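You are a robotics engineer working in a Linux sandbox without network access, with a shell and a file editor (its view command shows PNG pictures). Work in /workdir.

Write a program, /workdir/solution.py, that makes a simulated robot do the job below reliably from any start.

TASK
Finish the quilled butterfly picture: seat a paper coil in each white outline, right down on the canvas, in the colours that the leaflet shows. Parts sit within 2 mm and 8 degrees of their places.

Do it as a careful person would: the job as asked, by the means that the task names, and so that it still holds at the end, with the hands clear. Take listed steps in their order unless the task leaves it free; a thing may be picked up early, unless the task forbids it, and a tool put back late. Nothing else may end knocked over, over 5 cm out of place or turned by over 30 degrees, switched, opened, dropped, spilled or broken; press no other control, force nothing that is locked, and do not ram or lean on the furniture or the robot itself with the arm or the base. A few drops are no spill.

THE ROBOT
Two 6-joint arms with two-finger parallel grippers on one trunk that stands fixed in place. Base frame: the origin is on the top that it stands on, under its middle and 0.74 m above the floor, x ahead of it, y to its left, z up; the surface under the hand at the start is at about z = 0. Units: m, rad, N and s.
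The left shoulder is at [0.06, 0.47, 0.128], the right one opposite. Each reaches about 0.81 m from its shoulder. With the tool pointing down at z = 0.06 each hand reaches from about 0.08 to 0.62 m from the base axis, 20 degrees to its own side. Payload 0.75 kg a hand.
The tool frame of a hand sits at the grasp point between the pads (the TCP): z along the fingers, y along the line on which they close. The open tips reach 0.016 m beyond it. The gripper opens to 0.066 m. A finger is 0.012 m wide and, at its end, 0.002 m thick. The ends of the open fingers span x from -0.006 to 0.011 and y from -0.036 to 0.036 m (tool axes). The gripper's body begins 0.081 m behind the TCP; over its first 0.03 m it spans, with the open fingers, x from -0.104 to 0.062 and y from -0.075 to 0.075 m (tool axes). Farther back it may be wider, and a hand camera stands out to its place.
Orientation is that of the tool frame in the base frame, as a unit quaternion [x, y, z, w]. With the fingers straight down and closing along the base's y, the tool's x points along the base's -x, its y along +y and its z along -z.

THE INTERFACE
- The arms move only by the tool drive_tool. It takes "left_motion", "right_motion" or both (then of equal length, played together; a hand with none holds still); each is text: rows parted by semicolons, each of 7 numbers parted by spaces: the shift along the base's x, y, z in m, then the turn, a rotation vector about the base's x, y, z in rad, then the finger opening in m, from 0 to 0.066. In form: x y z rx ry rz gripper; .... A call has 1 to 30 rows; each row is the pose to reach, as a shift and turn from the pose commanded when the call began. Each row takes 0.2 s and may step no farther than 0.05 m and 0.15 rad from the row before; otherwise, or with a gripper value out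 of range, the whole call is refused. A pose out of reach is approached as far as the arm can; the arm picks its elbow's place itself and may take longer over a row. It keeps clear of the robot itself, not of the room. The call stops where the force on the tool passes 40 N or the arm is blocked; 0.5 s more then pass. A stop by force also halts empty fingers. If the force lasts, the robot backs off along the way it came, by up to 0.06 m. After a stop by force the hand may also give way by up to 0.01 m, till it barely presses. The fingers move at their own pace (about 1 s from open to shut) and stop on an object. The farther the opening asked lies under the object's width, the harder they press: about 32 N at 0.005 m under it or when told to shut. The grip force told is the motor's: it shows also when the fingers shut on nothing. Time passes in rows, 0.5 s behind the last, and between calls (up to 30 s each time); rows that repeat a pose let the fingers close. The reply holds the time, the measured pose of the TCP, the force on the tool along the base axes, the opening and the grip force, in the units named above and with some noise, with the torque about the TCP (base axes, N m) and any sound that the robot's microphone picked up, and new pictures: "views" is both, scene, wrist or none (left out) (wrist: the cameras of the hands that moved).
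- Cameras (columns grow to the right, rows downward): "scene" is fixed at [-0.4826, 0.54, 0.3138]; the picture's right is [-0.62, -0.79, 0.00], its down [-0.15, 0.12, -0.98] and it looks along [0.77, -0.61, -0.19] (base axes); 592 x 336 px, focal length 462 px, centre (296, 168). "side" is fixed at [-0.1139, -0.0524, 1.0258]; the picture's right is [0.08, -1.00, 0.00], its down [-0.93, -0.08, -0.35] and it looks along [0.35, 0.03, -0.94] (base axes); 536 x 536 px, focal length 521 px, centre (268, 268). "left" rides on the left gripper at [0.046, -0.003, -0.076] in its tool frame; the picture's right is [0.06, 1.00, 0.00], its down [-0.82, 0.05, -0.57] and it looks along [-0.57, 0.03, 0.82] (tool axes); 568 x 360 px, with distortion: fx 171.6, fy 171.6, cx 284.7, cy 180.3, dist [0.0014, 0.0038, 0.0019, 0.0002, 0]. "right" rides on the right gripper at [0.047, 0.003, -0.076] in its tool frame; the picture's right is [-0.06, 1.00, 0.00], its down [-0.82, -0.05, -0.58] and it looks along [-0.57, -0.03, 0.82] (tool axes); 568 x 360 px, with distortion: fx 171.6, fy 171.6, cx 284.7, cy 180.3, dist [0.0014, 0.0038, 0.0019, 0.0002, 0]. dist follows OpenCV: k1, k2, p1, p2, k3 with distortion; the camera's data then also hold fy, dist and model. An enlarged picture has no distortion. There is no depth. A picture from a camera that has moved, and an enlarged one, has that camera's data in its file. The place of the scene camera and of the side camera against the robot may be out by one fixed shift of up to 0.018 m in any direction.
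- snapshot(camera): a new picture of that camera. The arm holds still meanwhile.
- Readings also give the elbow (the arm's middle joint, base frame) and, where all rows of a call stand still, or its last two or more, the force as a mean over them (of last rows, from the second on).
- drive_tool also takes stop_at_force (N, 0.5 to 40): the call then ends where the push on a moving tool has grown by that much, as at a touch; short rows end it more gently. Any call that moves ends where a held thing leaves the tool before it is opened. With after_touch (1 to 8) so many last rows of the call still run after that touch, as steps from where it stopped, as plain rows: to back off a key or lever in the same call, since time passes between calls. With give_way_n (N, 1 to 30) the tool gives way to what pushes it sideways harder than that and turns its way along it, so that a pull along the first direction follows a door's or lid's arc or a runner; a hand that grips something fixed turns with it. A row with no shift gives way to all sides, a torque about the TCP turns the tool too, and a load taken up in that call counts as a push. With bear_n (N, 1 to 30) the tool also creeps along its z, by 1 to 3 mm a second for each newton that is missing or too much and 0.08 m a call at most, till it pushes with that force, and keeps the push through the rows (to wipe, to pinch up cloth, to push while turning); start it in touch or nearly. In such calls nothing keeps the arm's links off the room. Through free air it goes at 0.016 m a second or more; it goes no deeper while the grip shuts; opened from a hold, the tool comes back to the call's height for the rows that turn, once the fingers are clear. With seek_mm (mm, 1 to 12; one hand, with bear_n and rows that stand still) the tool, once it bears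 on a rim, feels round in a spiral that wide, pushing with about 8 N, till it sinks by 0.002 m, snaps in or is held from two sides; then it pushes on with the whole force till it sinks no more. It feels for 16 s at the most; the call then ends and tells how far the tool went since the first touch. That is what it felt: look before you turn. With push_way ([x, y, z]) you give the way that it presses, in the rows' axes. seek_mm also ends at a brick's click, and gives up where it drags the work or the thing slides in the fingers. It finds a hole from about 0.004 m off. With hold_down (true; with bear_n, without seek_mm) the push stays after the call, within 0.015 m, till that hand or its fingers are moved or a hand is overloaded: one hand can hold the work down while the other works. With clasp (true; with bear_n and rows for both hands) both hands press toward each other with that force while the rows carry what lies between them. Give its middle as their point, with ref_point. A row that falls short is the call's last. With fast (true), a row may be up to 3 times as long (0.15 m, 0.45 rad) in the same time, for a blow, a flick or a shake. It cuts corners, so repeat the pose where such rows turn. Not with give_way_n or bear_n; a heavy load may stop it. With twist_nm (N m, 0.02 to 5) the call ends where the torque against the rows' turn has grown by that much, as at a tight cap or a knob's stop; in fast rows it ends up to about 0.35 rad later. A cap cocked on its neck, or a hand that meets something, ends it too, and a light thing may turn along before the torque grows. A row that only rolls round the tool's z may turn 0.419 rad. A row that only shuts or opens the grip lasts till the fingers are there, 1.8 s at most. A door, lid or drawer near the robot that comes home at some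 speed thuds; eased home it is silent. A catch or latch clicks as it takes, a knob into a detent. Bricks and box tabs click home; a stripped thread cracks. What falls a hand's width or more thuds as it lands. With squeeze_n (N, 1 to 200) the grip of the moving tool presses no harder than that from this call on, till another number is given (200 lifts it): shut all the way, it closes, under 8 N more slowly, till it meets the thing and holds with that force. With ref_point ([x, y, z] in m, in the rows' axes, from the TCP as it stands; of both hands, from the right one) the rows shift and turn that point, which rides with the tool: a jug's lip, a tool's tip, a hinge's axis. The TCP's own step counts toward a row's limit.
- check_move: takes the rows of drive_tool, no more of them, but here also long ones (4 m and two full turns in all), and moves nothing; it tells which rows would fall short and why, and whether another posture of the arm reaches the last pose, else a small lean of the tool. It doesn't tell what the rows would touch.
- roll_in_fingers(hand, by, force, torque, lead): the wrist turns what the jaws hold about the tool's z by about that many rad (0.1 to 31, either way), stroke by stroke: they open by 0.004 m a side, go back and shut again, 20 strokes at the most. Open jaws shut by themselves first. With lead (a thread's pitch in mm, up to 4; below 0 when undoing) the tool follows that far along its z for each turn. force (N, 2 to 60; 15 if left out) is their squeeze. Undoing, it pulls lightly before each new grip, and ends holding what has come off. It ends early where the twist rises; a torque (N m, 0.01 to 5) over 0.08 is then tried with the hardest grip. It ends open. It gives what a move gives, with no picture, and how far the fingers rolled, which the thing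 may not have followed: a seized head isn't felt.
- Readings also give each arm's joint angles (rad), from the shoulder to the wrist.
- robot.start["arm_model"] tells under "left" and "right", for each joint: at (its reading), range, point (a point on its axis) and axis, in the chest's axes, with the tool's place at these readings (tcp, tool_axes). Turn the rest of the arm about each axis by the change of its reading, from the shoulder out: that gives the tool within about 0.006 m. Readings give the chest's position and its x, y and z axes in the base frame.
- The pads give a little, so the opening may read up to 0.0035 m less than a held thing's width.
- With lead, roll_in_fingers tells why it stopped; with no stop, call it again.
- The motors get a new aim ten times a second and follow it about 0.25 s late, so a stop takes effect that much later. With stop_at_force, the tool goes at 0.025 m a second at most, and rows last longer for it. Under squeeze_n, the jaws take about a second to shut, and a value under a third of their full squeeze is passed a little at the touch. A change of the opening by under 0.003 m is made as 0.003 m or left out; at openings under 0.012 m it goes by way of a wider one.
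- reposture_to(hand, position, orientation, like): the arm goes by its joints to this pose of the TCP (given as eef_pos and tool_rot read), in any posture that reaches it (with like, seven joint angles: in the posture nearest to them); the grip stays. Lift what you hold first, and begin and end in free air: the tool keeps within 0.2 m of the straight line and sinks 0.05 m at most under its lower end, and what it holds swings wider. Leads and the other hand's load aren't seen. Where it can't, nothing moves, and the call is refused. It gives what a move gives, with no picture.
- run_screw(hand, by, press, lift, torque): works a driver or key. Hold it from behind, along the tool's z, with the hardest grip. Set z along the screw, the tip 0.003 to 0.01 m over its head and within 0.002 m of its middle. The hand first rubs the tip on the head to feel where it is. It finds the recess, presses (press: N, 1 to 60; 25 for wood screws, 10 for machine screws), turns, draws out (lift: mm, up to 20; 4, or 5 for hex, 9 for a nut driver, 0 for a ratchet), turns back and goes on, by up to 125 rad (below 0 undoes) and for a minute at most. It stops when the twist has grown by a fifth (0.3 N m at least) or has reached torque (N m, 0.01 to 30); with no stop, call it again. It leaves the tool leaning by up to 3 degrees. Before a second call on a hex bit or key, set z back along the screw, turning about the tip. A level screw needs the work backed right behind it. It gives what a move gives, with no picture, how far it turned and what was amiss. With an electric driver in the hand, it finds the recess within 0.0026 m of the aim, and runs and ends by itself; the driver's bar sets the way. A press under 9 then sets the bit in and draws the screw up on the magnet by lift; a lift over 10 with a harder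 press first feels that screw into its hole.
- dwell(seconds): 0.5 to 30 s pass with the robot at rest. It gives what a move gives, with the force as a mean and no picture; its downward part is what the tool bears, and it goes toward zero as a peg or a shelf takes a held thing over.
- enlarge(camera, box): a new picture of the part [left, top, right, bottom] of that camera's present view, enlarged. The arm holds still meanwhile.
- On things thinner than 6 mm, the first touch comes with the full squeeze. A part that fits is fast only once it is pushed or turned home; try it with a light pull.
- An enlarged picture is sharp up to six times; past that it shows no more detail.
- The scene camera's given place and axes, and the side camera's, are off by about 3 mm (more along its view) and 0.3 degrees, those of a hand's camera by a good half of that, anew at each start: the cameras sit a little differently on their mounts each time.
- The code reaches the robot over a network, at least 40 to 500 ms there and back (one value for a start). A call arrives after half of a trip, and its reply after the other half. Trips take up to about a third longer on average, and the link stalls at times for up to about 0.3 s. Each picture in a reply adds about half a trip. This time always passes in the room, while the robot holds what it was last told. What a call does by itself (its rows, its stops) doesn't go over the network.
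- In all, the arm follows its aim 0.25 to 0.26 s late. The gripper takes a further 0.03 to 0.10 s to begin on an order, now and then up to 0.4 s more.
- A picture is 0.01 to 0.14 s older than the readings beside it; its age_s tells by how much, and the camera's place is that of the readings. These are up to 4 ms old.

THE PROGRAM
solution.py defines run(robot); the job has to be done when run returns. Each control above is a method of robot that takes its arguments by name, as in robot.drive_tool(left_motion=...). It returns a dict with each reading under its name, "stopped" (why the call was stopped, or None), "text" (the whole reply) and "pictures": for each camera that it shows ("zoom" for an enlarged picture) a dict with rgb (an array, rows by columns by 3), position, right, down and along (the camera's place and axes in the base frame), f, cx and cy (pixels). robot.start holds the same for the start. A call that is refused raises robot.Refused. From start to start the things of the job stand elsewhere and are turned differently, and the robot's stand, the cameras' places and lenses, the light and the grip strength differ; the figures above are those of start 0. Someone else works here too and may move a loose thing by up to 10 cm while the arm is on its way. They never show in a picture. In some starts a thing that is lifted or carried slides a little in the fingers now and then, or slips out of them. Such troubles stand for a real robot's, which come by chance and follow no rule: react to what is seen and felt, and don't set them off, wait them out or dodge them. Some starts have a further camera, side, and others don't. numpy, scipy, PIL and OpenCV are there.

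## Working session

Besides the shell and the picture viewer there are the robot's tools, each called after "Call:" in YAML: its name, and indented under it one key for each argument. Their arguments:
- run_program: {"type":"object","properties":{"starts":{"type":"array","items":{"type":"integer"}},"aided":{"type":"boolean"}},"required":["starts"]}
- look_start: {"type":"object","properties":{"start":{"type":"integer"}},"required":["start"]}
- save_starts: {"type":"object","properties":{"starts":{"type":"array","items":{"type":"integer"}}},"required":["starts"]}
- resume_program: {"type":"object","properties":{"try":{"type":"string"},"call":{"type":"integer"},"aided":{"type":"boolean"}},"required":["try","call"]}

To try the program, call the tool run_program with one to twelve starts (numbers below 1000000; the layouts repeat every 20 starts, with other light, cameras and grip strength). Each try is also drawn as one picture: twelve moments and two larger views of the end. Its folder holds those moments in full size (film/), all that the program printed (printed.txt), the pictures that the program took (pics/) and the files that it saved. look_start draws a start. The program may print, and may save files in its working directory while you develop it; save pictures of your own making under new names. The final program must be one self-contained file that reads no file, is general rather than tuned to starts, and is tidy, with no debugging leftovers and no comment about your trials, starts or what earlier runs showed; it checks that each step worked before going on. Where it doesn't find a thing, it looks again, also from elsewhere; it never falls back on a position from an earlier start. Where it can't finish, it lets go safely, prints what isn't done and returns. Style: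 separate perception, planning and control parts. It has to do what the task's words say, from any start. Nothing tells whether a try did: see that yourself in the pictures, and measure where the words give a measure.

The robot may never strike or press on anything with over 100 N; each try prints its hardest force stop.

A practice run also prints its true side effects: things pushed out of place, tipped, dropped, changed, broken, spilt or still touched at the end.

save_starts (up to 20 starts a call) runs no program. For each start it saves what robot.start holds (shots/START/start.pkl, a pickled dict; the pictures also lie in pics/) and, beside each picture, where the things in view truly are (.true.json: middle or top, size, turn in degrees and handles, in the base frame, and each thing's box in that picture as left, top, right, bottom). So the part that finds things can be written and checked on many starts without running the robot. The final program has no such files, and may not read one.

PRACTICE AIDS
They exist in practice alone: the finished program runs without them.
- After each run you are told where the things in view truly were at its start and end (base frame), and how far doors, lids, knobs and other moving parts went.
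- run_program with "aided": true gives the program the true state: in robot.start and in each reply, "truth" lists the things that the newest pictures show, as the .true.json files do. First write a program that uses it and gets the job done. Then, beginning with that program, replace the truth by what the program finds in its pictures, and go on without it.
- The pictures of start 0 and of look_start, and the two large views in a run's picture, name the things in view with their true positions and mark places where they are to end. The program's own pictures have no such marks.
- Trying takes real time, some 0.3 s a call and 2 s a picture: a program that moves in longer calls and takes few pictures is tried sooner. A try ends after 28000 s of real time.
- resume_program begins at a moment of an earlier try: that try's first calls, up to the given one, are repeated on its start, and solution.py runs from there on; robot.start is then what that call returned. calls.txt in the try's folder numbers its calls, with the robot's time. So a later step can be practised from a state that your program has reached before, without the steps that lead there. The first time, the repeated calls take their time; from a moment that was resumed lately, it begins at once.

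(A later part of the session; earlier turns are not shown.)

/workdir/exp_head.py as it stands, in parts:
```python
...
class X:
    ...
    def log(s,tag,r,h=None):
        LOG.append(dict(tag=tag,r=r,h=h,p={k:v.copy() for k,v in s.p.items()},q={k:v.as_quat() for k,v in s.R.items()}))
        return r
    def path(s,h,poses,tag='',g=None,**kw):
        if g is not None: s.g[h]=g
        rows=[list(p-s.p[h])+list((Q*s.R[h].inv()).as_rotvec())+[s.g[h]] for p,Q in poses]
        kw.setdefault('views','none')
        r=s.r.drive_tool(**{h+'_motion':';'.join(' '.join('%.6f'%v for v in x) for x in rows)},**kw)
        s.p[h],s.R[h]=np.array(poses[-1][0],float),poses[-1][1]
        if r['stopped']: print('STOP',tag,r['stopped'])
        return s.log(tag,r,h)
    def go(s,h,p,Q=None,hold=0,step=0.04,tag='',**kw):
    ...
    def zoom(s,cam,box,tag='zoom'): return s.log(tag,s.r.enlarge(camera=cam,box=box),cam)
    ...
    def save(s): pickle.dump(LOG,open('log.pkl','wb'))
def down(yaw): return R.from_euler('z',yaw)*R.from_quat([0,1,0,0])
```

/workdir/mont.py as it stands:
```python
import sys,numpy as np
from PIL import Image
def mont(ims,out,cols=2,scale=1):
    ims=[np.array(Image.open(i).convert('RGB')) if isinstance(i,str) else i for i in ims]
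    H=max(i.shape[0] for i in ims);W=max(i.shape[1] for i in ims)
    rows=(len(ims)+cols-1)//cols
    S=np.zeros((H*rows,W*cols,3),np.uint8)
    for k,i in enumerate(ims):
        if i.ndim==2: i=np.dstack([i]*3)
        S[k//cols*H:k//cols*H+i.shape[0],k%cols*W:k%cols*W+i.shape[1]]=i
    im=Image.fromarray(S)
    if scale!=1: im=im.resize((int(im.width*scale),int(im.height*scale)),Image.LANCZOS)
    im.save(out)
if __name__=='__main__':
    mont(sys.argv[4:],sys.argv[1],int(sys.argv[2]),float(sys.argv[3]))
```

View /workdir/v/a.png

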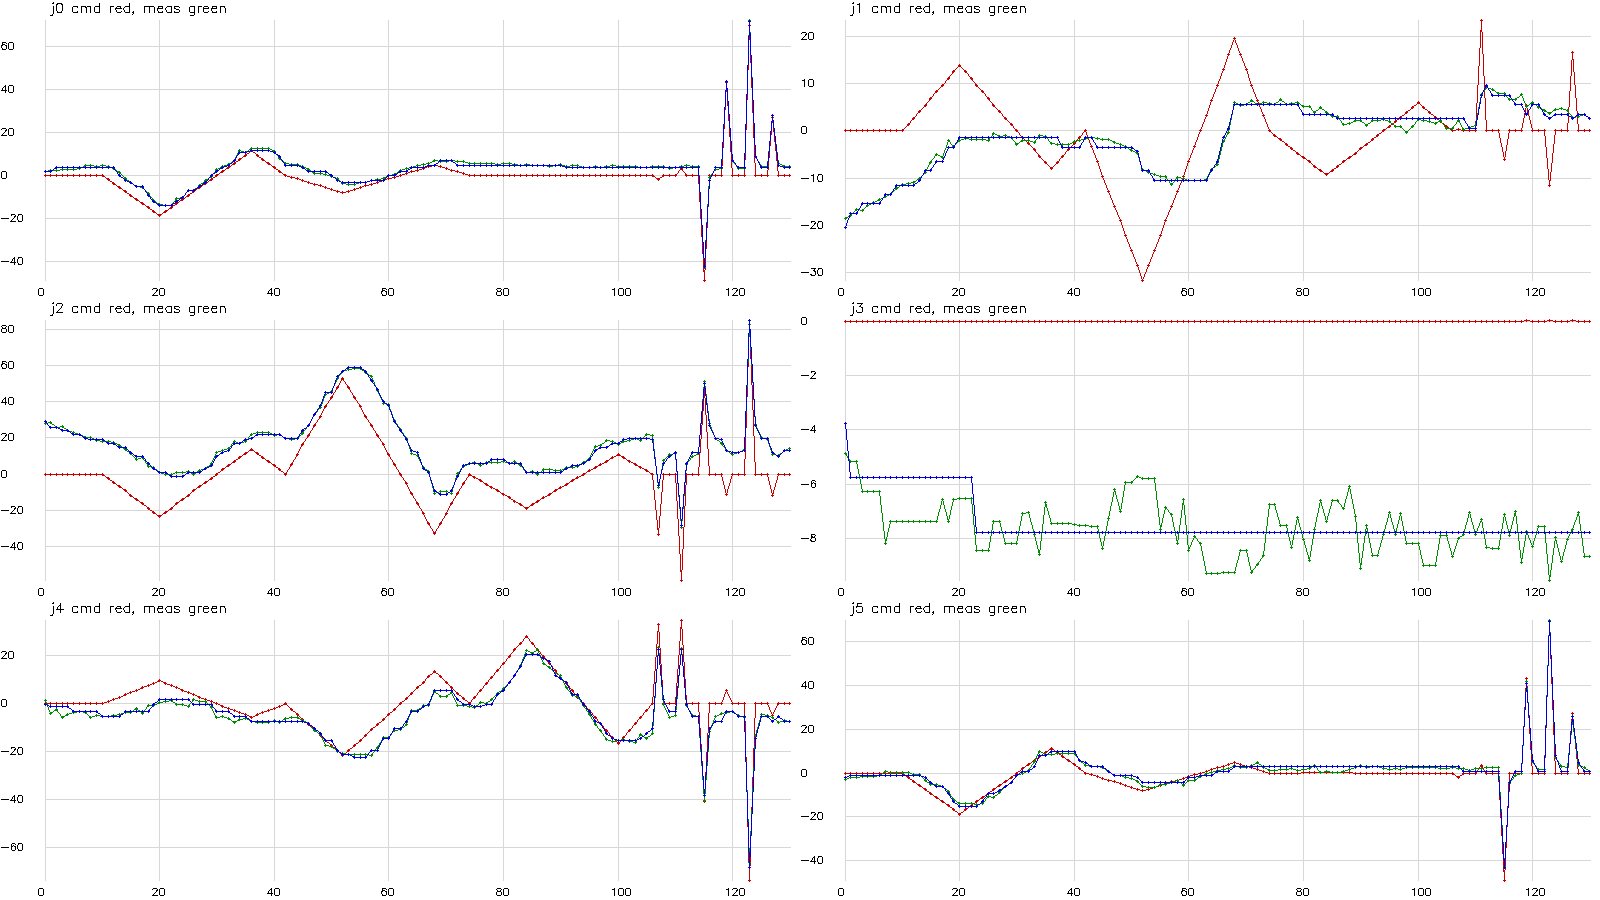

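```bash
cd /workdir; cat exp_head.py - > solution.py <<'E'
def run(robot):
    x=X(robot)
    T={t['name']:t for t in robot.start['truth']}
    c=np.array(T['outlined canvas']['centre'])*[1,1,0]
    try:
        for h,sg in(('left',1),('right',-1)):
            x.go(h,[0.22,0.3*sg,0.22],down(0))
        for h,sg in(('left',1),('right',-1)):
            x.go(h,c+[0.0,0.06*sg,0.2],down(0))
            P=[(0.06,0.03,0.2,0),(0.06,0.03,0.14,0),(0.06,0.05,0.08,0),(0.02,0.05,0.06,0),(0.03,0.05,0.06,0),(0.02,0.05,0.06,0),(0.02,0.06,0.06,0),(0.02,0.05,0.06,0),(0.02,0.05,0.07,0),(0.02,0.05,0.06,0),
               (-0.03,0.0,0.07,0),(0.03,0.05,0.07,0.8),(0.0,0.06,0.07,1.5),(0.03,0.03,0.12,0.8),(0.03,0.0,0.07,-0.8),(0.02,0.0,0.07,-1.57),(0.0,-0.03,0.14,-1.57),(-0.01,0.0,0.07,-2.3),(0.0,0.04,0.07,-3.1),(0.0,0.04,0.15,-3.1),(0.0,0.08,0.07,-3.9),(0.0,0.06,0.1,-2),(0.06,0.09,0.12,0)]
            for dx,dy,z,yaw in P:
                x.go(h,c+[dx,dy*sg,z],down(yaw*sg),hold=2,tag='pose')
                x.zoom(h,[134,0,434,190],tag='cal')
            x.go(h,[0.22,0.3*sg,0.22],down(0))
    finally: x.save()
E
```

```text
(no output)
```

Call:
run_program:
  starts: [0,10,19]
  aided: true

```text
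start 0: the program ran to its end; ended at 113 s after 98 calls; force stops 0; side effects: none; picture: runs/004_start0/film.png
truly, at the start (base frame, m): round coil middle [0.237, 0.167, 0.008], turned 118.0 degrees; petal coil middle [0.256, 0.286, 0.008], turned 100.0 degrees; petal coil middle [0.184, 0.288, 0.008], turned -119.0 degrees; petal coil middle [0.047, -0.233, 0.008], turned -14.0 degrees; petal coil middle [0.186, 0.165, 0.008], turned 78.0 degrees; petal coil middle [0.206, -0.303, 0.008], turned 108.0 degrees; petal coil middle [0.246, 0.226, 0.008], turned 13.0 degrees; leaf coil middle [0.321, -0.228, 0.008], turned 139.0 degrees; leaf coil middle [0.421, -0.365, 0.008], turned -98.0 degrees; wing coil middle [0.148, -0.245, 0.008], turned 134.0 degrees; wing coil middle [0.135, -0.35, 0.008], turned 63.0 degrees; leaflet middle [0.531, -0.031, 0.133], turned -86.0 degrees; outlined canvas middle [0.23, -0.03, 0.011], turned -90.0 degrees; dye tub middle [0.66, 0.27, 0.027], turned -105.0 degrees
truly, at the end (base frame, m): round coil middle [0.237, 0.167, 0.008], turned 118.0 degrees; petal coil middle [0.256, 0.286, 0.008], turned 100.0 degrees; petal coil middle [0.184, 0.288, 0.008], turned -119.0 degrees; petal coil middle [0.047, -0.233, 0.008], turned -14.0 degrees; petal coil middle [0.186, 0.165, 0.008], turned 78.0 degrees; petal coil middle [0.206, -0.303, 0.008], turned 108.0 degrees; petal coil middle [0.246, 0.226, 0.008], turned 13.0 degrees; leaf coil middle [0.321, -0.228, 0.008], turned 139.0 degrees; leaf coil middle [0.421, -0.365, 0.008], turned -98.0 degrees; wing coil middle [0.148, -0.245, 0.008], turned 134.0 degrees; wing coil middle [0.135, -0.35, 0.008], turned 63.0 degrees; outlined canvas middle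 [0.23, -0.03, 0.011], turned -90.0 degrees; leaflet middle [0.531, -0.031, 0.133], turned -86.0 degrees

start 10: the program ran to its end; ended at 122 s after 98 calls; force stops 0; side effects: none; picture: runs/004_start10/film.png
truly, at the start (base frame, m): round coil middle [0.332, 0.235, 0.008], turned 109.0 degrees; petal coil middle [0.402, 0.409, 0.008], turned -130.0 degrees; petal coil middle [0.222, 0.351, 0.008], turned -1.0 degrees; petal coil middle [0.109, -0.033, 0.008], turned -73.0 degrees; petal coil middle [0.225, 0.231, 0.008], turned -4.0 degrees; petal coil middle [0.2, -0.313, 0.008], turned -36.0 degrees; petal coil middle [0.402, 0.193, 0.008], turned 75.0 degrees; leaf coil middle [0.383, -0.14, 0.008], turned 52.0 degrees; leaf coil middle [0.33, -0.266, 0.008], turned -32.0 degrees; wing coil middle [0.248, -0.218, 0.008], turned 44.0 degrees; wing coil middle [0.103, -0.246, 0.008], turned -57.0 degrees; outlined canvas middle [0.28, 0.02, 0.011], turned -90.0 degrees; leaflet middle [0.538, -0.036, 0.133], turned -90.0 degrees; dye tub middle [0.71, 0.32, 0.027], turned -105.0 degrees; quilling class sign middle [0.68, 0.47, 0.036], turned -74.0 degrees
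truly, at the end (base frame, m): round coil middle [0.332, 0.235, 0.008], turned 109.0 degrees; petal coil middle [0.402, 0.409, 0.008], turned -130.0 degrees; petal coil middle [0.222, 0.351, 0.008], turned -1.0 degrees; petal coil middle [0.109, -0.033, 0.008], turned -73.0 degrees; petal coil middle [0.225, 0.231, 0.008], turned -4.0 degrees; petal coil middle [0.2, -0.313, 0.008], turned -36.0 degrees; petal coil middle [0.402, 0.193, 0.008], turned 75.0 degrees; leaf coil middle [0.383, -0.14, 0.008], turned 52.0 degrees; leaf coil middle [0.33, -0.266, 0.008], turned -32.0 degrees; wing coil middle [0.248, -0.218, 0.008], turned 44.0 degrees; wing coil middle [0.103, -0.246, 0.008], turned -57.0 degrees; outlined canvas middle [0.28, 0.02, 0.011], turned -90.0 degrees; leaflet middle [0.538, -0.036, 0.133], turned -90.0 degrees

start 19: the program ran to its end; ended at 110 s after 98 calls; force stops 0; side effects: none; picture: runs/004_start19/film.png
truly, at the start (base frame, m): round coil middle [0.182, 0.151, 0.008], turned 103.0 degrees; petal coil middle [0.342, 0.345, 0.008], turned -54.0 degrees; petal coil middle [0.154, 0.25, 0.008], turned -95.0 degrees; petal coil middle [0.049, -0.148, 0.008], turned -37.0 degrees; petal coil middle [0.316, 0.275, 0.008], turned -60.0 degrees; petal coil middle [0.251, -0.316, 0.008], turned 108.0 degrees; petal coil middle [0.4, 0.069, 0.008], turned -23.0 degrees; leaf coil middle [0.352, -0.262, 0.008], turned 60.0 degrees; leaf coil middle [0.497, -0.264, 0.008], turned 33.0 degrees; wing coil middle [0.289, -0.238, 0.008], turned -23.0 degrees; wing coil middle [0.07, -0.3, 0.008], turned 103.0 degrees; outlined canvas middle [0.23, -0.03, 0.011], turned -90.0 degrees; leaflet middle [0.567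, -0.004, 0.133], turned -89.0 degrees; dye tub middle [0.66, 0.27, 0.027], turned -105.0 degrees; quilling class sign middle [0.63, 0.42, 0.036], turned -74.0 degrees
truly, at the end (base frame, m): round coil middle [0.182, 0.151, 0.008], turned 103.0 degrees; petal coil middle [0.342, 0.345, 0.008], turned -54.0 degrees; petal coil middle [0.154, 0.25, 0.008], turned -95.0 degrees; petal coil middle [0.049, -0.148, 0.008], turned -37.0 degrees; petal coil middle [0.316, 0.275, 0.008], turned -60.0 degrees; petal coil middle [0.251, -0.316, 0.008], turned 108.0 degrees; petal coil middle [0.4, 0.069, 0.008], turned -23.0 degrees; leaf coil middle [0.352, -0.262, 0.008], turned 60.0 degrees; leaf coil middle [0.497, -0.264, 0.008], turned 33.0 degrees; wing coil middle [0.289, -0.238, 0.008], turned -23.0 degrees; wing coil middle [0.07, -0.3, 0.008], turned 103.0 degrees; outlined canvas middle [0.23, -0.03, 0.011], turned -90.0 degrees
```

```bash
cd /workdir; ls runs; python3 mont.py v/a.png 4 0.7 $(ls runs/004_start0/pics/*zoom.png | head -24)
```

```text
002_start0
003_start0
004_start0
004_start10
004_start19
```

View /workdir/v/a.png

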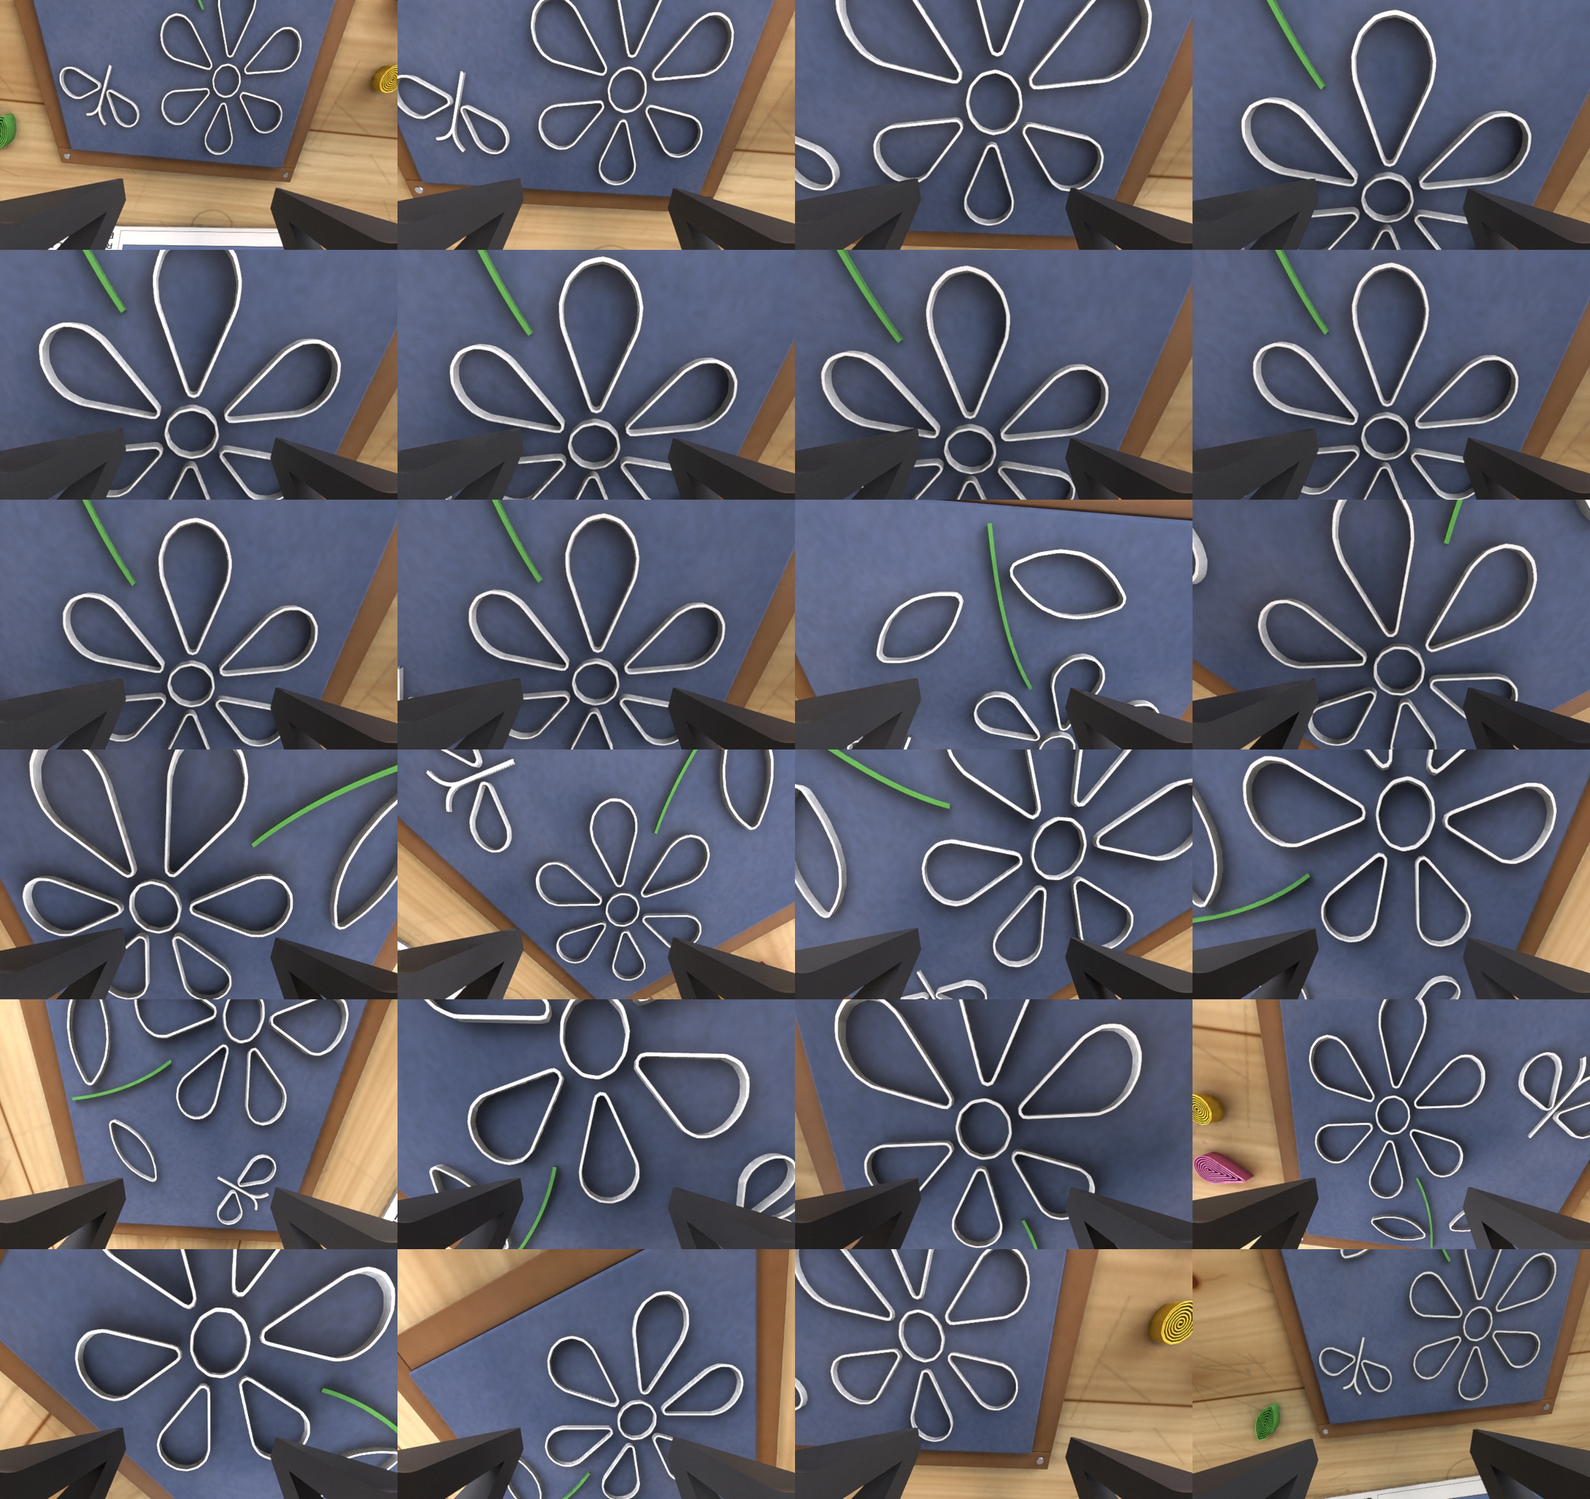

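```bash
cd /workdir; cat > t1.py <<'E'
import pickle,numpy as np,cv2
from PIL import Image
L=pickle.load(open('runs/002_start0/log.pkl','rb'))
p=L[1][1]['pictures']['zoom']
def proj(p,X):
    d=X-p['position']; x=d@p['right'];y=d@p['down'];z=d@p['along']
    return np.stack([p['cx']+p['f']*x/z,p['cy']+p['f']*y/z],-1)
s=0.00025
u,v=np.meshgrid(np.arange(-.15,.15,s),np.arange(-.13,.13,s))
m=proj(p,np.stack([.23-v,-.03-u,0*u+.021],-1)).astype(np.float32)
im=cv2.remap(p['rgb'],m[...,0],m[...,1],cv2.INTER_CUBIC)
Image.fromarray(im).save('v/a.png')
blue=((im[...,2].astype(int)-im[...,0])>12).astype(np.uint8)
n,l,st,c=cv2.connectedComponentsWithStats(cv2.morphologyEx(blue,cv2.MORPH_CLOSE,np.ones((15,15))))
k=1+np.argmax(st[1:,4]);r=cv2.minAreaRect(np.argwhere(l==k)[:,::-1].astype(np.float32));print(r,np.array(r[1])*s)
c0=np.array(r[0])
w=(im.min(2)>130).astype(np.uint8)
n,l,st,c=cv2.connectedComponentsWithStats(1-w,connectivity=4)
for k in range(1,n):
    if 3000<st[k,4]<30000:
        P=(np.argwhere(l==k)[:,::-1]-c0)*[1,-1]*s*1e3
        e,V=np.linalg.eigh(np.cov(P.T));a=V[:,1];t=(P-P.mean(0))@a
        if (t**3).mean()<0:a=-a;t=-t
        b=np.array([-a[1],a[0]]);t2=(P-P.mean(0))@b
        print(P.mean(0).round(1),np.degrees(np.arctan2(a[1],a[0])).round(1),t.min().round(1),t.max().round(1),np.ptp(t2).round(1))
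E
python3 t1.py
```

```text
((579.9999389648438, 571.4999389648438), (945.9998779296875, 792.9998779296875), -0.0) [0.23649997 0.19824997]
[-42.   70.2] -88.3 -19.9 26.8 26.6
[54.5 57.1] -48.3 -14.0 18.9 20.4
[-81.8  47.5] -29.9 -19.3 27.5 25.7
[-2.7 47.5] -151.8 -19.3 26.8 26.9
[94.2 38.6] 175.7 -14.4 18.5 21.9
[-42.   24.7] 151.4 -11.5 11.5 21.7
[-2.4  1.6] 150.3 -19.2 27.6 25.3
[-81.7   1.8] 28.6 -19.1 27.4 26.8
[-41.9 -20.7] 90.4 -19.2 27.3 26.5
[ 46.5 -48.5] -145.2 -25.6 26.2 22.1
[-25.3 -71.6] -10.8 -25.9 26.5 21.2
```

View /workdir/v/a.png

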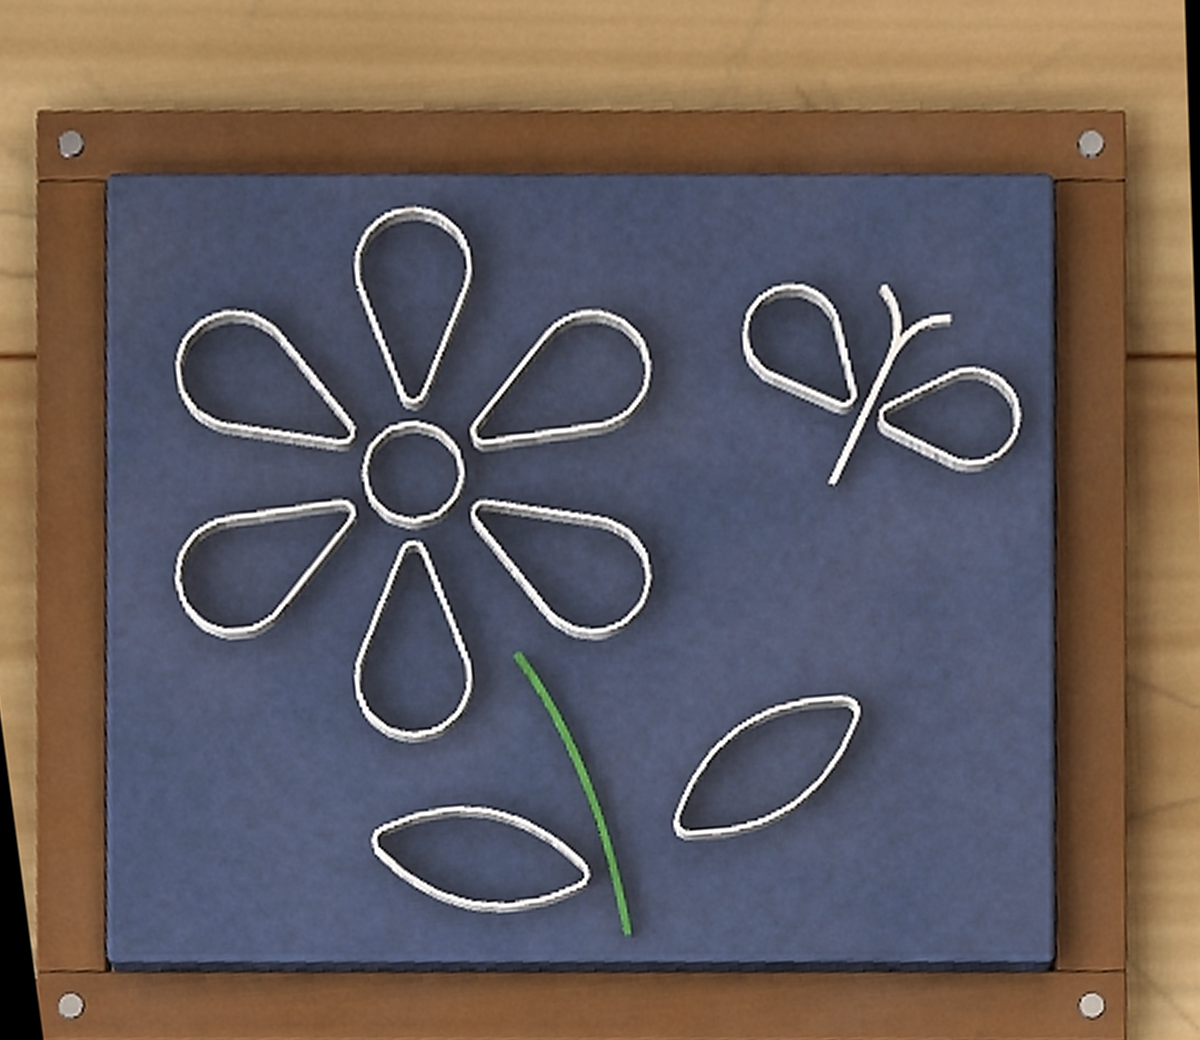

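```bash
cd /workdir; cat > vis0.py <<'E'
import numpy as np,cv2
from scipy.spatial.transform import Rotation as R
from scipy.ndimage import map_coordinates
class Cam:
    def __init__(s,p=None):
        if p is None: return
        s.pos=np.array(p['position'],float);s.A=R.from_matrix(np.array([p['right'],p['down'],p['along']]).T).as_matrix()
        s.f=p['f'];s.c=np.array([p['cx'],p['cy']]);s.rgb=p['rgb']
    def moved(s,d):
        c=Cam();c.__dict__.update(s.__dict__);c.pos=s.pos+d[:3];c.A=R.from_rotvec(d[3:6]).as_matrix()@s.A;return c
    def proj(s,X):
        d=(X-s.pos)@s.A;return s.c+s.f*d[...,:2]/d[...,2:]
    def onplane(s,uv,z):
        d=np.concatenate([(uv-s.c)/s.f,np.ones(uv.shape[:-1]+(1,))],-1)@s.A.T
        return s.pos+d*((z-s.pos[2])/d[...,2:])
def drop(Rr,L,r,n=48):
    a=np.arccos((Rr-r)/L);t=np.linspace(a,2*np.pi-a,n//2);u=np.linspace(-a,a,5)
    P=[np.c_[Rr*np.cos(t),Rr*np.sin(t)]];N=[np.c_[np.cos(t),np.sin(t)]]
    T=np.c_[L+r*np.cos(u),r*np.sin(u)];k=np.linspace(0,1,n//4+2)[1:-1,None]
    P+=[P[0][-1]*(1-k)+T[0]*k,T,T[-1]*(1-k)+P[0][0]*k];N+=[N[0][-1]+0*k,np.c_[np.cos(u),np.sin(u)],N[0][0]+0*k]
    return np.vstack(P),np.vstack(N)
def lens(W,L,r,n=48):
    w=W-r;Ra=(L*L+w*w)/(2*w);a=np.arcsin(L/Ra);t=np.linspace(-a,a,n//2+2)[1:-1]
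    N=np.c_[-np.sin(t),np.cos(t)];P=N*(Ra+r)-[0,Ra-w]
    u=np.linspace(np.pi/2+a,3*np.pi/2-a,5);N2=np.c_[np.cos(u),np.sin(u)];P2=N2*r-[L,0]
    P=np.vstack([P,P2]);N=np.vstack([N,N2]);return np.vstack([P,-P]),np.vstack([N,-N])
def circ(Rr,n=48):
    t=np.arange(n)*2*np.pi/n;N=np.c_[np.cos(t),np.sin(t)];return N*Rr,N
def rot2(a): return np.array([[np.cos(a),-np.sin(a)],[np.sin(a),np.cos(a)]])
def edges(cam,ch,X,N3,T3,rad):
    uv=cam.proj(X);t=cam.proj(X+T3*1e-4)-uv;n=np.c_[t[:,1],-t[:,0]];n/=np.linalg.norm(n,axis=1)[:,None]
    n*=np.sign(((cam.proj(X+N3*1e-4)-uv)*n).sum(1))[:,None]
    k=np.arange(-rad-1,rad+1.01,.5);S=uv[:,None]+n[:,None]*k[:,None]
    v=map_coordinates(ch,[S[...,1]-.5,S[...,0]-.5],order=1,cval=np.nan)
    g=np.nan_to_num(v[:,:-2]-v[:,2:]);k=k[1:-1]
    gg=g[:,1:-1]*np.exp(-.5*(k[1:-1]/rad)**2)
    i=gg.argmax(1)+1;r=np.arange(len(i));a,b,c=g[r,i-1],g[r,i],g[r,i+1]
    off=k[i]+.5*np.clip(.5*(a-c)/np.minimum(a-2*b+c,-1e-6),-1,1)
    ok=np.isfinite(v).all(1)
    return uv+n*off[:,None],n,b*ok
E
cat > ba.py <<'E'
import pickle,sys
from vis0 import *
from scipy.optimize import least_squares
from scipy.sparse import lil_matrix
from mont import mont
np.set_printoptions(precision=2,suppress=True,linewidth=180)
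# picture coords mm (u,v)
S0=[('r',-42.5,25,0)]+[('p',-42.5+52.5*np.cos(a),25+52.5*np.sin(a),a+np.pi) for a in np.radians([90,150,210,270,330,30])]+[('w',53,60.5,np.radians(-50)),('w',98.5,39,np.radians(176)),('l',47.2,-49.2,np.radians(35)),('l',-25.7,-72.7,np.radians(-11))]
g0=np.r_[[12.5, 14.5,33,1.5, 11.7,21.5,1.5, 12,26,1.5, 1.5,4.,18.],np.array([s[1:] for s in S0]).ravel()]
def model(g):
    sh={'r':circ(g[0]),'p':drop(*g[1:4]),'w':drop(*g[4:7]),'l':lens(*g[7:10])}
    P=[];N=[];I=[]
    for k,(s,(u,v,a)) in enumerate(zip(S0,g[13:].reshape(-1,3))):
        p,n=sh[s[0]];P.append(p@rot2(a).T+[u,v]);N.append(n@rot2(a).T);I+=[k]*len(p)
    P=np.vstack(P);N=np.vstack(N);t=g[10]/2
    P=np.vstack([P+N*t,P-N*t]);N=np.vstack([N,-N]);I=np.array(I+I)
    k=np.linspace(-.9,.9,30)
    B=np.vstack([np.c_[k*120,k*0+100],np.c_[k*120,k*0-100],np.c_[k*0+120,k*100],np.c_[k*0-120,k*100]]);BN=np.repeat([[0,1],[0,-1],[1,0],[-1,0]],30,0)
    f=lambda P:np.c_[P[:,1],-P[:,0],0*P[:,0]]
    return f(P)*1e-3,f(N),I,f(B)*1e-3,f(BN)
def pts(g,M,foot):
    X=M[0].copy();X[:,2]=np.where(foot,22-g[11],22)*1e-3;return X
def fit(cam,g,rads):
    M=model(g);ch=cv2.GaussianBlur(cam.rgb[...,0].astype(np.float32),(0,0),.6);T=np.cross(M[1],[0,0,1])
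    dark=cv2.dilate(((cam.rgb[...,2].astype(int)-cam.rgb[...,0]<10)&(cam.rgb.max(2)<90)).astype(np.uint8),np.ones((5,5)))
    for rad in rads:
        foot=((cam.pos-M[0])*M[1]).sum(1)>0;X=pts(g,M,foot)
        uv,n,s=edges(cam,ch,X,M[1],T,rad)
        ij=np.clip(uv.astype(int),0,[567,356]);ok=(s>12)
        if ok.sum()<30: return None,None
        r=least_squares(lambda d:((cam.moved(d).proj(X[ok])-uv[ok])*n[ok]).sum(1),np.zeros(6),loss='cauchy',f_scale=max(.4,rad/5),x_scale=[1e-3]*3+[1e-2]*3)
        cam=cam.moved(r.x)
    idx=np.flatnonzero(ok)[np.abs(r.fun)<2]
    return cam,dict(idx=idx,uv=uv[idx],n=n[idx],foot=foot,rms=np.median(np.abs(r.fun)))
def coarse(cam,g):
    s=.001;u,v=np.meshgrid(np.arange(-.16,.16,s),np.arange(-.16,.16,s))
    M=model(g);best=None
    w=((cam.rgb.min(2)>120)&(np.ptp(cam.rgb,axis=2)<40)).astype(np.float32)
    for dz in np.arange(-.02,.021,.004):
      for a in np.radians(np.arange(-6,7,2)):
        c=cam.moved(np.r_[0,0,dz,0,0,a])
        m=c.proj(np.stack([u,v,0*u+.021],-1)).astype(np.float32)
        im=cv2.GaussianBlur(cv2.remap(w,m[...,0],m[...,1],cv2.INTER_LINEAR),(0,0),1.2)
        t=np.zeros((250,250),np.float32);ij=np.round(M[0][:,:2]/s+125).astype(int);t[ij[:,1],ij[:,0]]=1;t=cv2.GaussianBlur(t,(0,0),1)
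        r=cv2.matchTemplate(im,t,cv2.TM_CCORR)/np.sqrt((im**2).sum()+1);_,mx,_,loc=cv2.minMaxLoc(r)
        if best is None or mx>best[0]: best=(mx,c.moved(np.r_[-(np.array(loc)-35)*s,0,0,0,0]))
    return best[1]
def draw(cam,g):
    M=model(g);im=cam.rgb.copy();foot=((cam.pos-M[0])*M[1]).sum(1)>0
    for p in cam.proj(pts(g,M,foot)): 
        if np.abs(p).max()<2000: cv2.circle(im,(int(p[0]),int(p[1])),1,(255,0,0),-1)
    return im
if __name__=='__main__':
    V=[]
    for d in sys.argv[1:]:
        L=pickle.load(open(d+'/log.pkl','rb'));c=np.array([t for t in L[0]['r']['truth'] if t['name']=='outlined canvas'][0]['centre'])*[1,1,0]
        for i,e in enumerate(L):
            if e['tag']!='cal':continue
            c0=Cam(e['r']['pictures']['zoom']);c0.pos-=c
            cam,o=fit(coarse(c0,g0),g0,[12,10,8,6,4,3,3])
            if cam is None: print('fail',i);continue
            V.append(dict(d=d,i=i,h=e['h'],c0=c0,cam=cam,o=o,c=c,read=L[i-1]['r'],st=L[0]['r']))
            print(d[-3:],i,len(o['idx']),round(o['rms'],2),(cam.pos-c0.pos)*1e3,np.degrees(R.from_matrix(cam.A@c0.A.T).as_rotvec()))
    pickle.dump(V,open('V.pkl','wb'))
E
time python3 ba.py runs/004_start0 runs/004_start10 runs/004_start19 > ba.txt; head -46 ba.txt; awk '$4>0.7' ba.txt | wc -l
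```

```text
rt0 5 894 0.46 [  2.48 -12.54  -0.13] [ 0.74 -2.25  1.68]
rt0 7 777 0.7 [ -0.83 -11.34  -0.91] [ 0.77 -3.12  0.87]
rt0 9 557 0.76 [-1.28 -9.49 -0.64] [ 0.43 -3.21  0.08]
rt0 11 473 0.79 [-3.75 -8.38 -1.06] [-0.34 -3.9  -0.34]
rt0 13 493 0.79 [-3.23 -8.65 -0.82] [-0.26 -3.72 -0.32]
rt0 15 483 0.76 [-3.39 -8.56 -0.91] [-0.31 -3.79 -0.35]
rt0 17 491 0.76 [-2.93 -8.41 -0.96] [-0.38 -3.46 -0.42]
rt0 19 527 0.66 [-3.15 -8.38 -0.67] [-0.38 -3.65 -0.29]
rt0 21 549 0.71 [-3.21 -8.39 -0.71] [-0.37 -3.61 -0.27]
rt0 23 557 0.7 [-3.32 -8.35 -0.51] [-0.38 -3.56 -0.28]
rt0 25 446 0.74 [-1.62 -8.71  0.03] [-0.94 -2.39  0.17]
rt0 27 563 0.71 [-2.02 -9.34  0.16] [ 0.26 -3.25 -0.18]
rt0 29 574 0.82 [-3.3  -9.46  2.02] [-0.   -3.37 -0.32]
rt0 31 757 0.88 [ -4.73 -10.45  -1.9 ] [ 0.39 -4.37  0.7 ]
rt0 33 593 0.93 [ -4.   -10.29  -0.81] [-0.02 -3.82  0.5 ]
rt0 35 548 0.75 [ -3.56 -10.64   1.49] [ 0.12 -3.23  0.27]
rt0 37 730 0.7 [ -6.36 -10.53   0.42] [-0.05 -3.56  1.46]
rt0 39 443 0.9 [ -4.77 -11.87   3.06] [ 0.63 -3.54  0.2 ]
rt0 41 495 0.93 [-2.47 -9.75  4.39] [-0.17 -2.77 -0.19]
rt0 43 957 0.61 [ -2.46 -11.43   4.62] [ 0.68 -3.16  0.55]
rt0 45 516 0.88 [-2.75 -8.99  4.48] [-0.24 -3.11 -0.41]
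rt0 47 672 0.56 [-3.16 -7.55  2.55] [-0.8  -3.45  0.05]
rt0 49 583 0.67 [ 0.46 -7.82  0.6 ] [ 0.23 -2.96  0.11]
rt0 53 887 0.6 [13.5  -5.21 -2.52] [-0.02  1.17 -3.16]
rt0 55 678 0.86 [13.08  1.6  -3.14] [-1.61  1.29 -3.1 ]
rt0 57 326 1.18 [15.55  1.64 -2.51] [-1.74  2.84 -3.03]
rt0 59 246 0.88 [ 6.48 -2.45 -3.91] [ 0.01 -1.43 -2.6 ]
rt0 61 260 0.81 [ 7.47 -2.54 -3.48] [ 0.18 -1.01 -2.54]
rt0 63 262 0.99 [ 8.49 -0.31 -3.22] [-1.16 -0.39 -2.75]
rt0 65 250 0.71 [ 6.08 -2.38 -3.92] [-0.06 -1.48 -2.68]
rt0 67 240 1.04 [11.09  3.82 -3.96] [-3.02  0.69 -2.98]
rt0 69 314 0.97 [ 7.7  -0.38 -3.43] [-1.04 -0.72 -2.99]
rt0 71 319 0.94 [ 7.82 -0.43 -3.29] [-0.98 -0.61 -3.  ]
rt0 73 405 0.88 [ 9.71  1.1  -1.72] [-1.51  0.28 -3.1 ]
rt0 75 337 0.83 [11.49 -2.94 -2.49] [-0.91  0.64 -3.12]
rt0 77 326 0.77 [11.76 -4.24 -3.21] [-1.3   1.05 -3.24]
rt0 79 595 0.74 [10.58 -3.97 -2.27] [-0.54  0.24 -3.15]
rt0 81 447 0.91 [ 7.97 -0.47 -1.55] [-0.57  0.33 -2.99]
rt0 83 423 0.99 [ 3.2  -0.4  -3.33] [-0.61 -1.07 -2.8 ]
rt0 85 912 0.79 [ 1.27 -1.17 -2.02] [-0.65 -1.22 -3.18]
rt0 87 315 0.78 [ 4.07 -3.39 -1.19] [-0.41 -0.09 -3.18]
rt0 89 336 1.11 [ 5.7  -4.97 -2.76] [-0.63  0.47 -2.92]
rt0 91 812 0.98 [ 5.27 -2.49 -3.53] [-1.57 -0.13 -3.05]
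rt0 93 222 0.96 [ 7.53 -4.72 -3.08] [-1.32  0.4  -2.86]
rt0 95 307 0.84 [ 0.03 -1.06 -2.57] [-1.06 -1.72 -3.02]
rt0 97 269 0.92 [17.27  5.22 -1.69] [-2.93  3.03 -3.27]
109
real	1m48.017s
user	1m25.185s
sys	0m26.316s
```

```bash
cd /workdir; cat > ba2.py <<'E'
from ba import *
V=pickle.load(open('V.pkl','rb'));g=g0.copy()
import os
if os.path.exists('g.npy'): g=np.load('g.npy')
def resid(g,M,v,cam):
    o=v['o'];X=pts(g,M,o['foot'])[o['idx']]
    r=((cam.proj(X)-o['uv'])*o['n']).sum(1)
    B=M[3].copy();B[:,2]=(22-g[11])*1e-3
    return np.r_[r,((cam.proj(B[o['b']])-o['buv'])*o['bn']).sum(1)]
for it in range(6):
    M=model(g);H=np.zeros((len(g),)*2);b=np.zeros(len(g));Ms=[]
    for k in range(len(g)):
        g1=g.copy();g1[k]+=1e-4;Ms.append((g1,model(g1)))
    med=[]
    for v in V:
        v['cam'],v['o']=fit(v['cam'],g,[3]);cam=v['cam'];o=v['o']
        B=M[3].copy();B[:,2]=(22-g[11])*1e-3
        ch=cv2.GaussianBlur(cam.rgb[...,2].astype(np.float32)-cam.rgb[...,0],(0,0),.7)
        uv,n,s=edges(cam,ch,B,M[4],np.cross(M[4],[0,0,1]),4);ok=(s>15)&(((cam.pos-B)*M[4]).sum(1)<0)
        o['b']=np.flatnonzero(ok);o['buv']=uv[ok];o['bn']=n[ok]
        r=resid(g,M,v,cam);w=1/(1+(r/.6)**2)
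        Jg=np.array([(resid(a,m,v,cam)-r)/1e-4 for a,m in Ms]).T
        Jc=np.array([(resid(g,M,v,cam.moved(d*1e-6))-r)/1e-6 for d in np.eye(6)]).T
        Jg*=w[:,None]**.5;Jc*=w[:,None]**.5;rw=r*w**.5
        Q,_=np.linalg.qr(Jc);Jg-=Q@(Q.T@Jg);rw-=Q@(Q.T@rw)
        H+=Jg.T@Jg;b+=Jg.T@rw;med.append(np.median(np.abs(r)))
    g-=np.linalg.solve(H+1e-3*np.eye(len(g)),b)
    print(it,np.median(med),g[:13])
G=g[13:].reshape(-1,3).copy();G[:,2]=np.degrees(G[:,2]);print(G)
np.save('g.npy',g);pickle.dump(V,open('V.pkl','wb'))
E
export OMP_NUM_THREADS=1 OPENBLAS_NUM_THREADS=1; time python3 ba2.py
```

```text
0 0.6522695508064882 [12.33 14.41 31.95  2.22 11.74 20.63  2.2  11.87 25.31  2.05  1.2   4.63 18.  ]
1 0.4416130818642986 [12.26 14.36 31.42  2.68 11.74 20.04  2.74 11.78 24.97  2.3   1.09  4.95 18.  ]
2 0.29205124107585306 [12.23 14.33 31.18  2.88 11.75 19.82  2.94 11.75 24.67  2.54  1.06  5.1  18.  ]
3 0.23638164765751607 [12.21 14.32 31.15  2.94 11.76 19.87  2.97 11.72 24.71  2.52  1.06  5.16 18.  ]
4 0.2066538369647264 [12.21 14.31 31.21  2.93 11.77 19.96  2.95 11.7  24.77  2.51  1.06  5.19 18.  ]
5 0.20112872869204257 [12.21 14.31 31.24  2.93 11.77 19.98  2.94 11.69 24.78  2.52  1.06  5.2  18.  ]
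[[-42.4   22.4   13.83]
 [-42.4   74.61 270.  ]
 [-87.6   48.51 329.96]
 [-87.59  -3.7  389.99]
 [-42.43 -29.81 449.97]
 [  2.81  -3.73 509.94]
 [  2.85  48.5  209.96]
 [ 53.67  57.63 -50.02]
 [ 99.12  36.43 180.04]
 [ 47.2  -52.23  34.82]
 [-25.33 -75.28 -10.2 ]]
real	0m18.669s
user	0m17.954s
sys	0m0.565s
```

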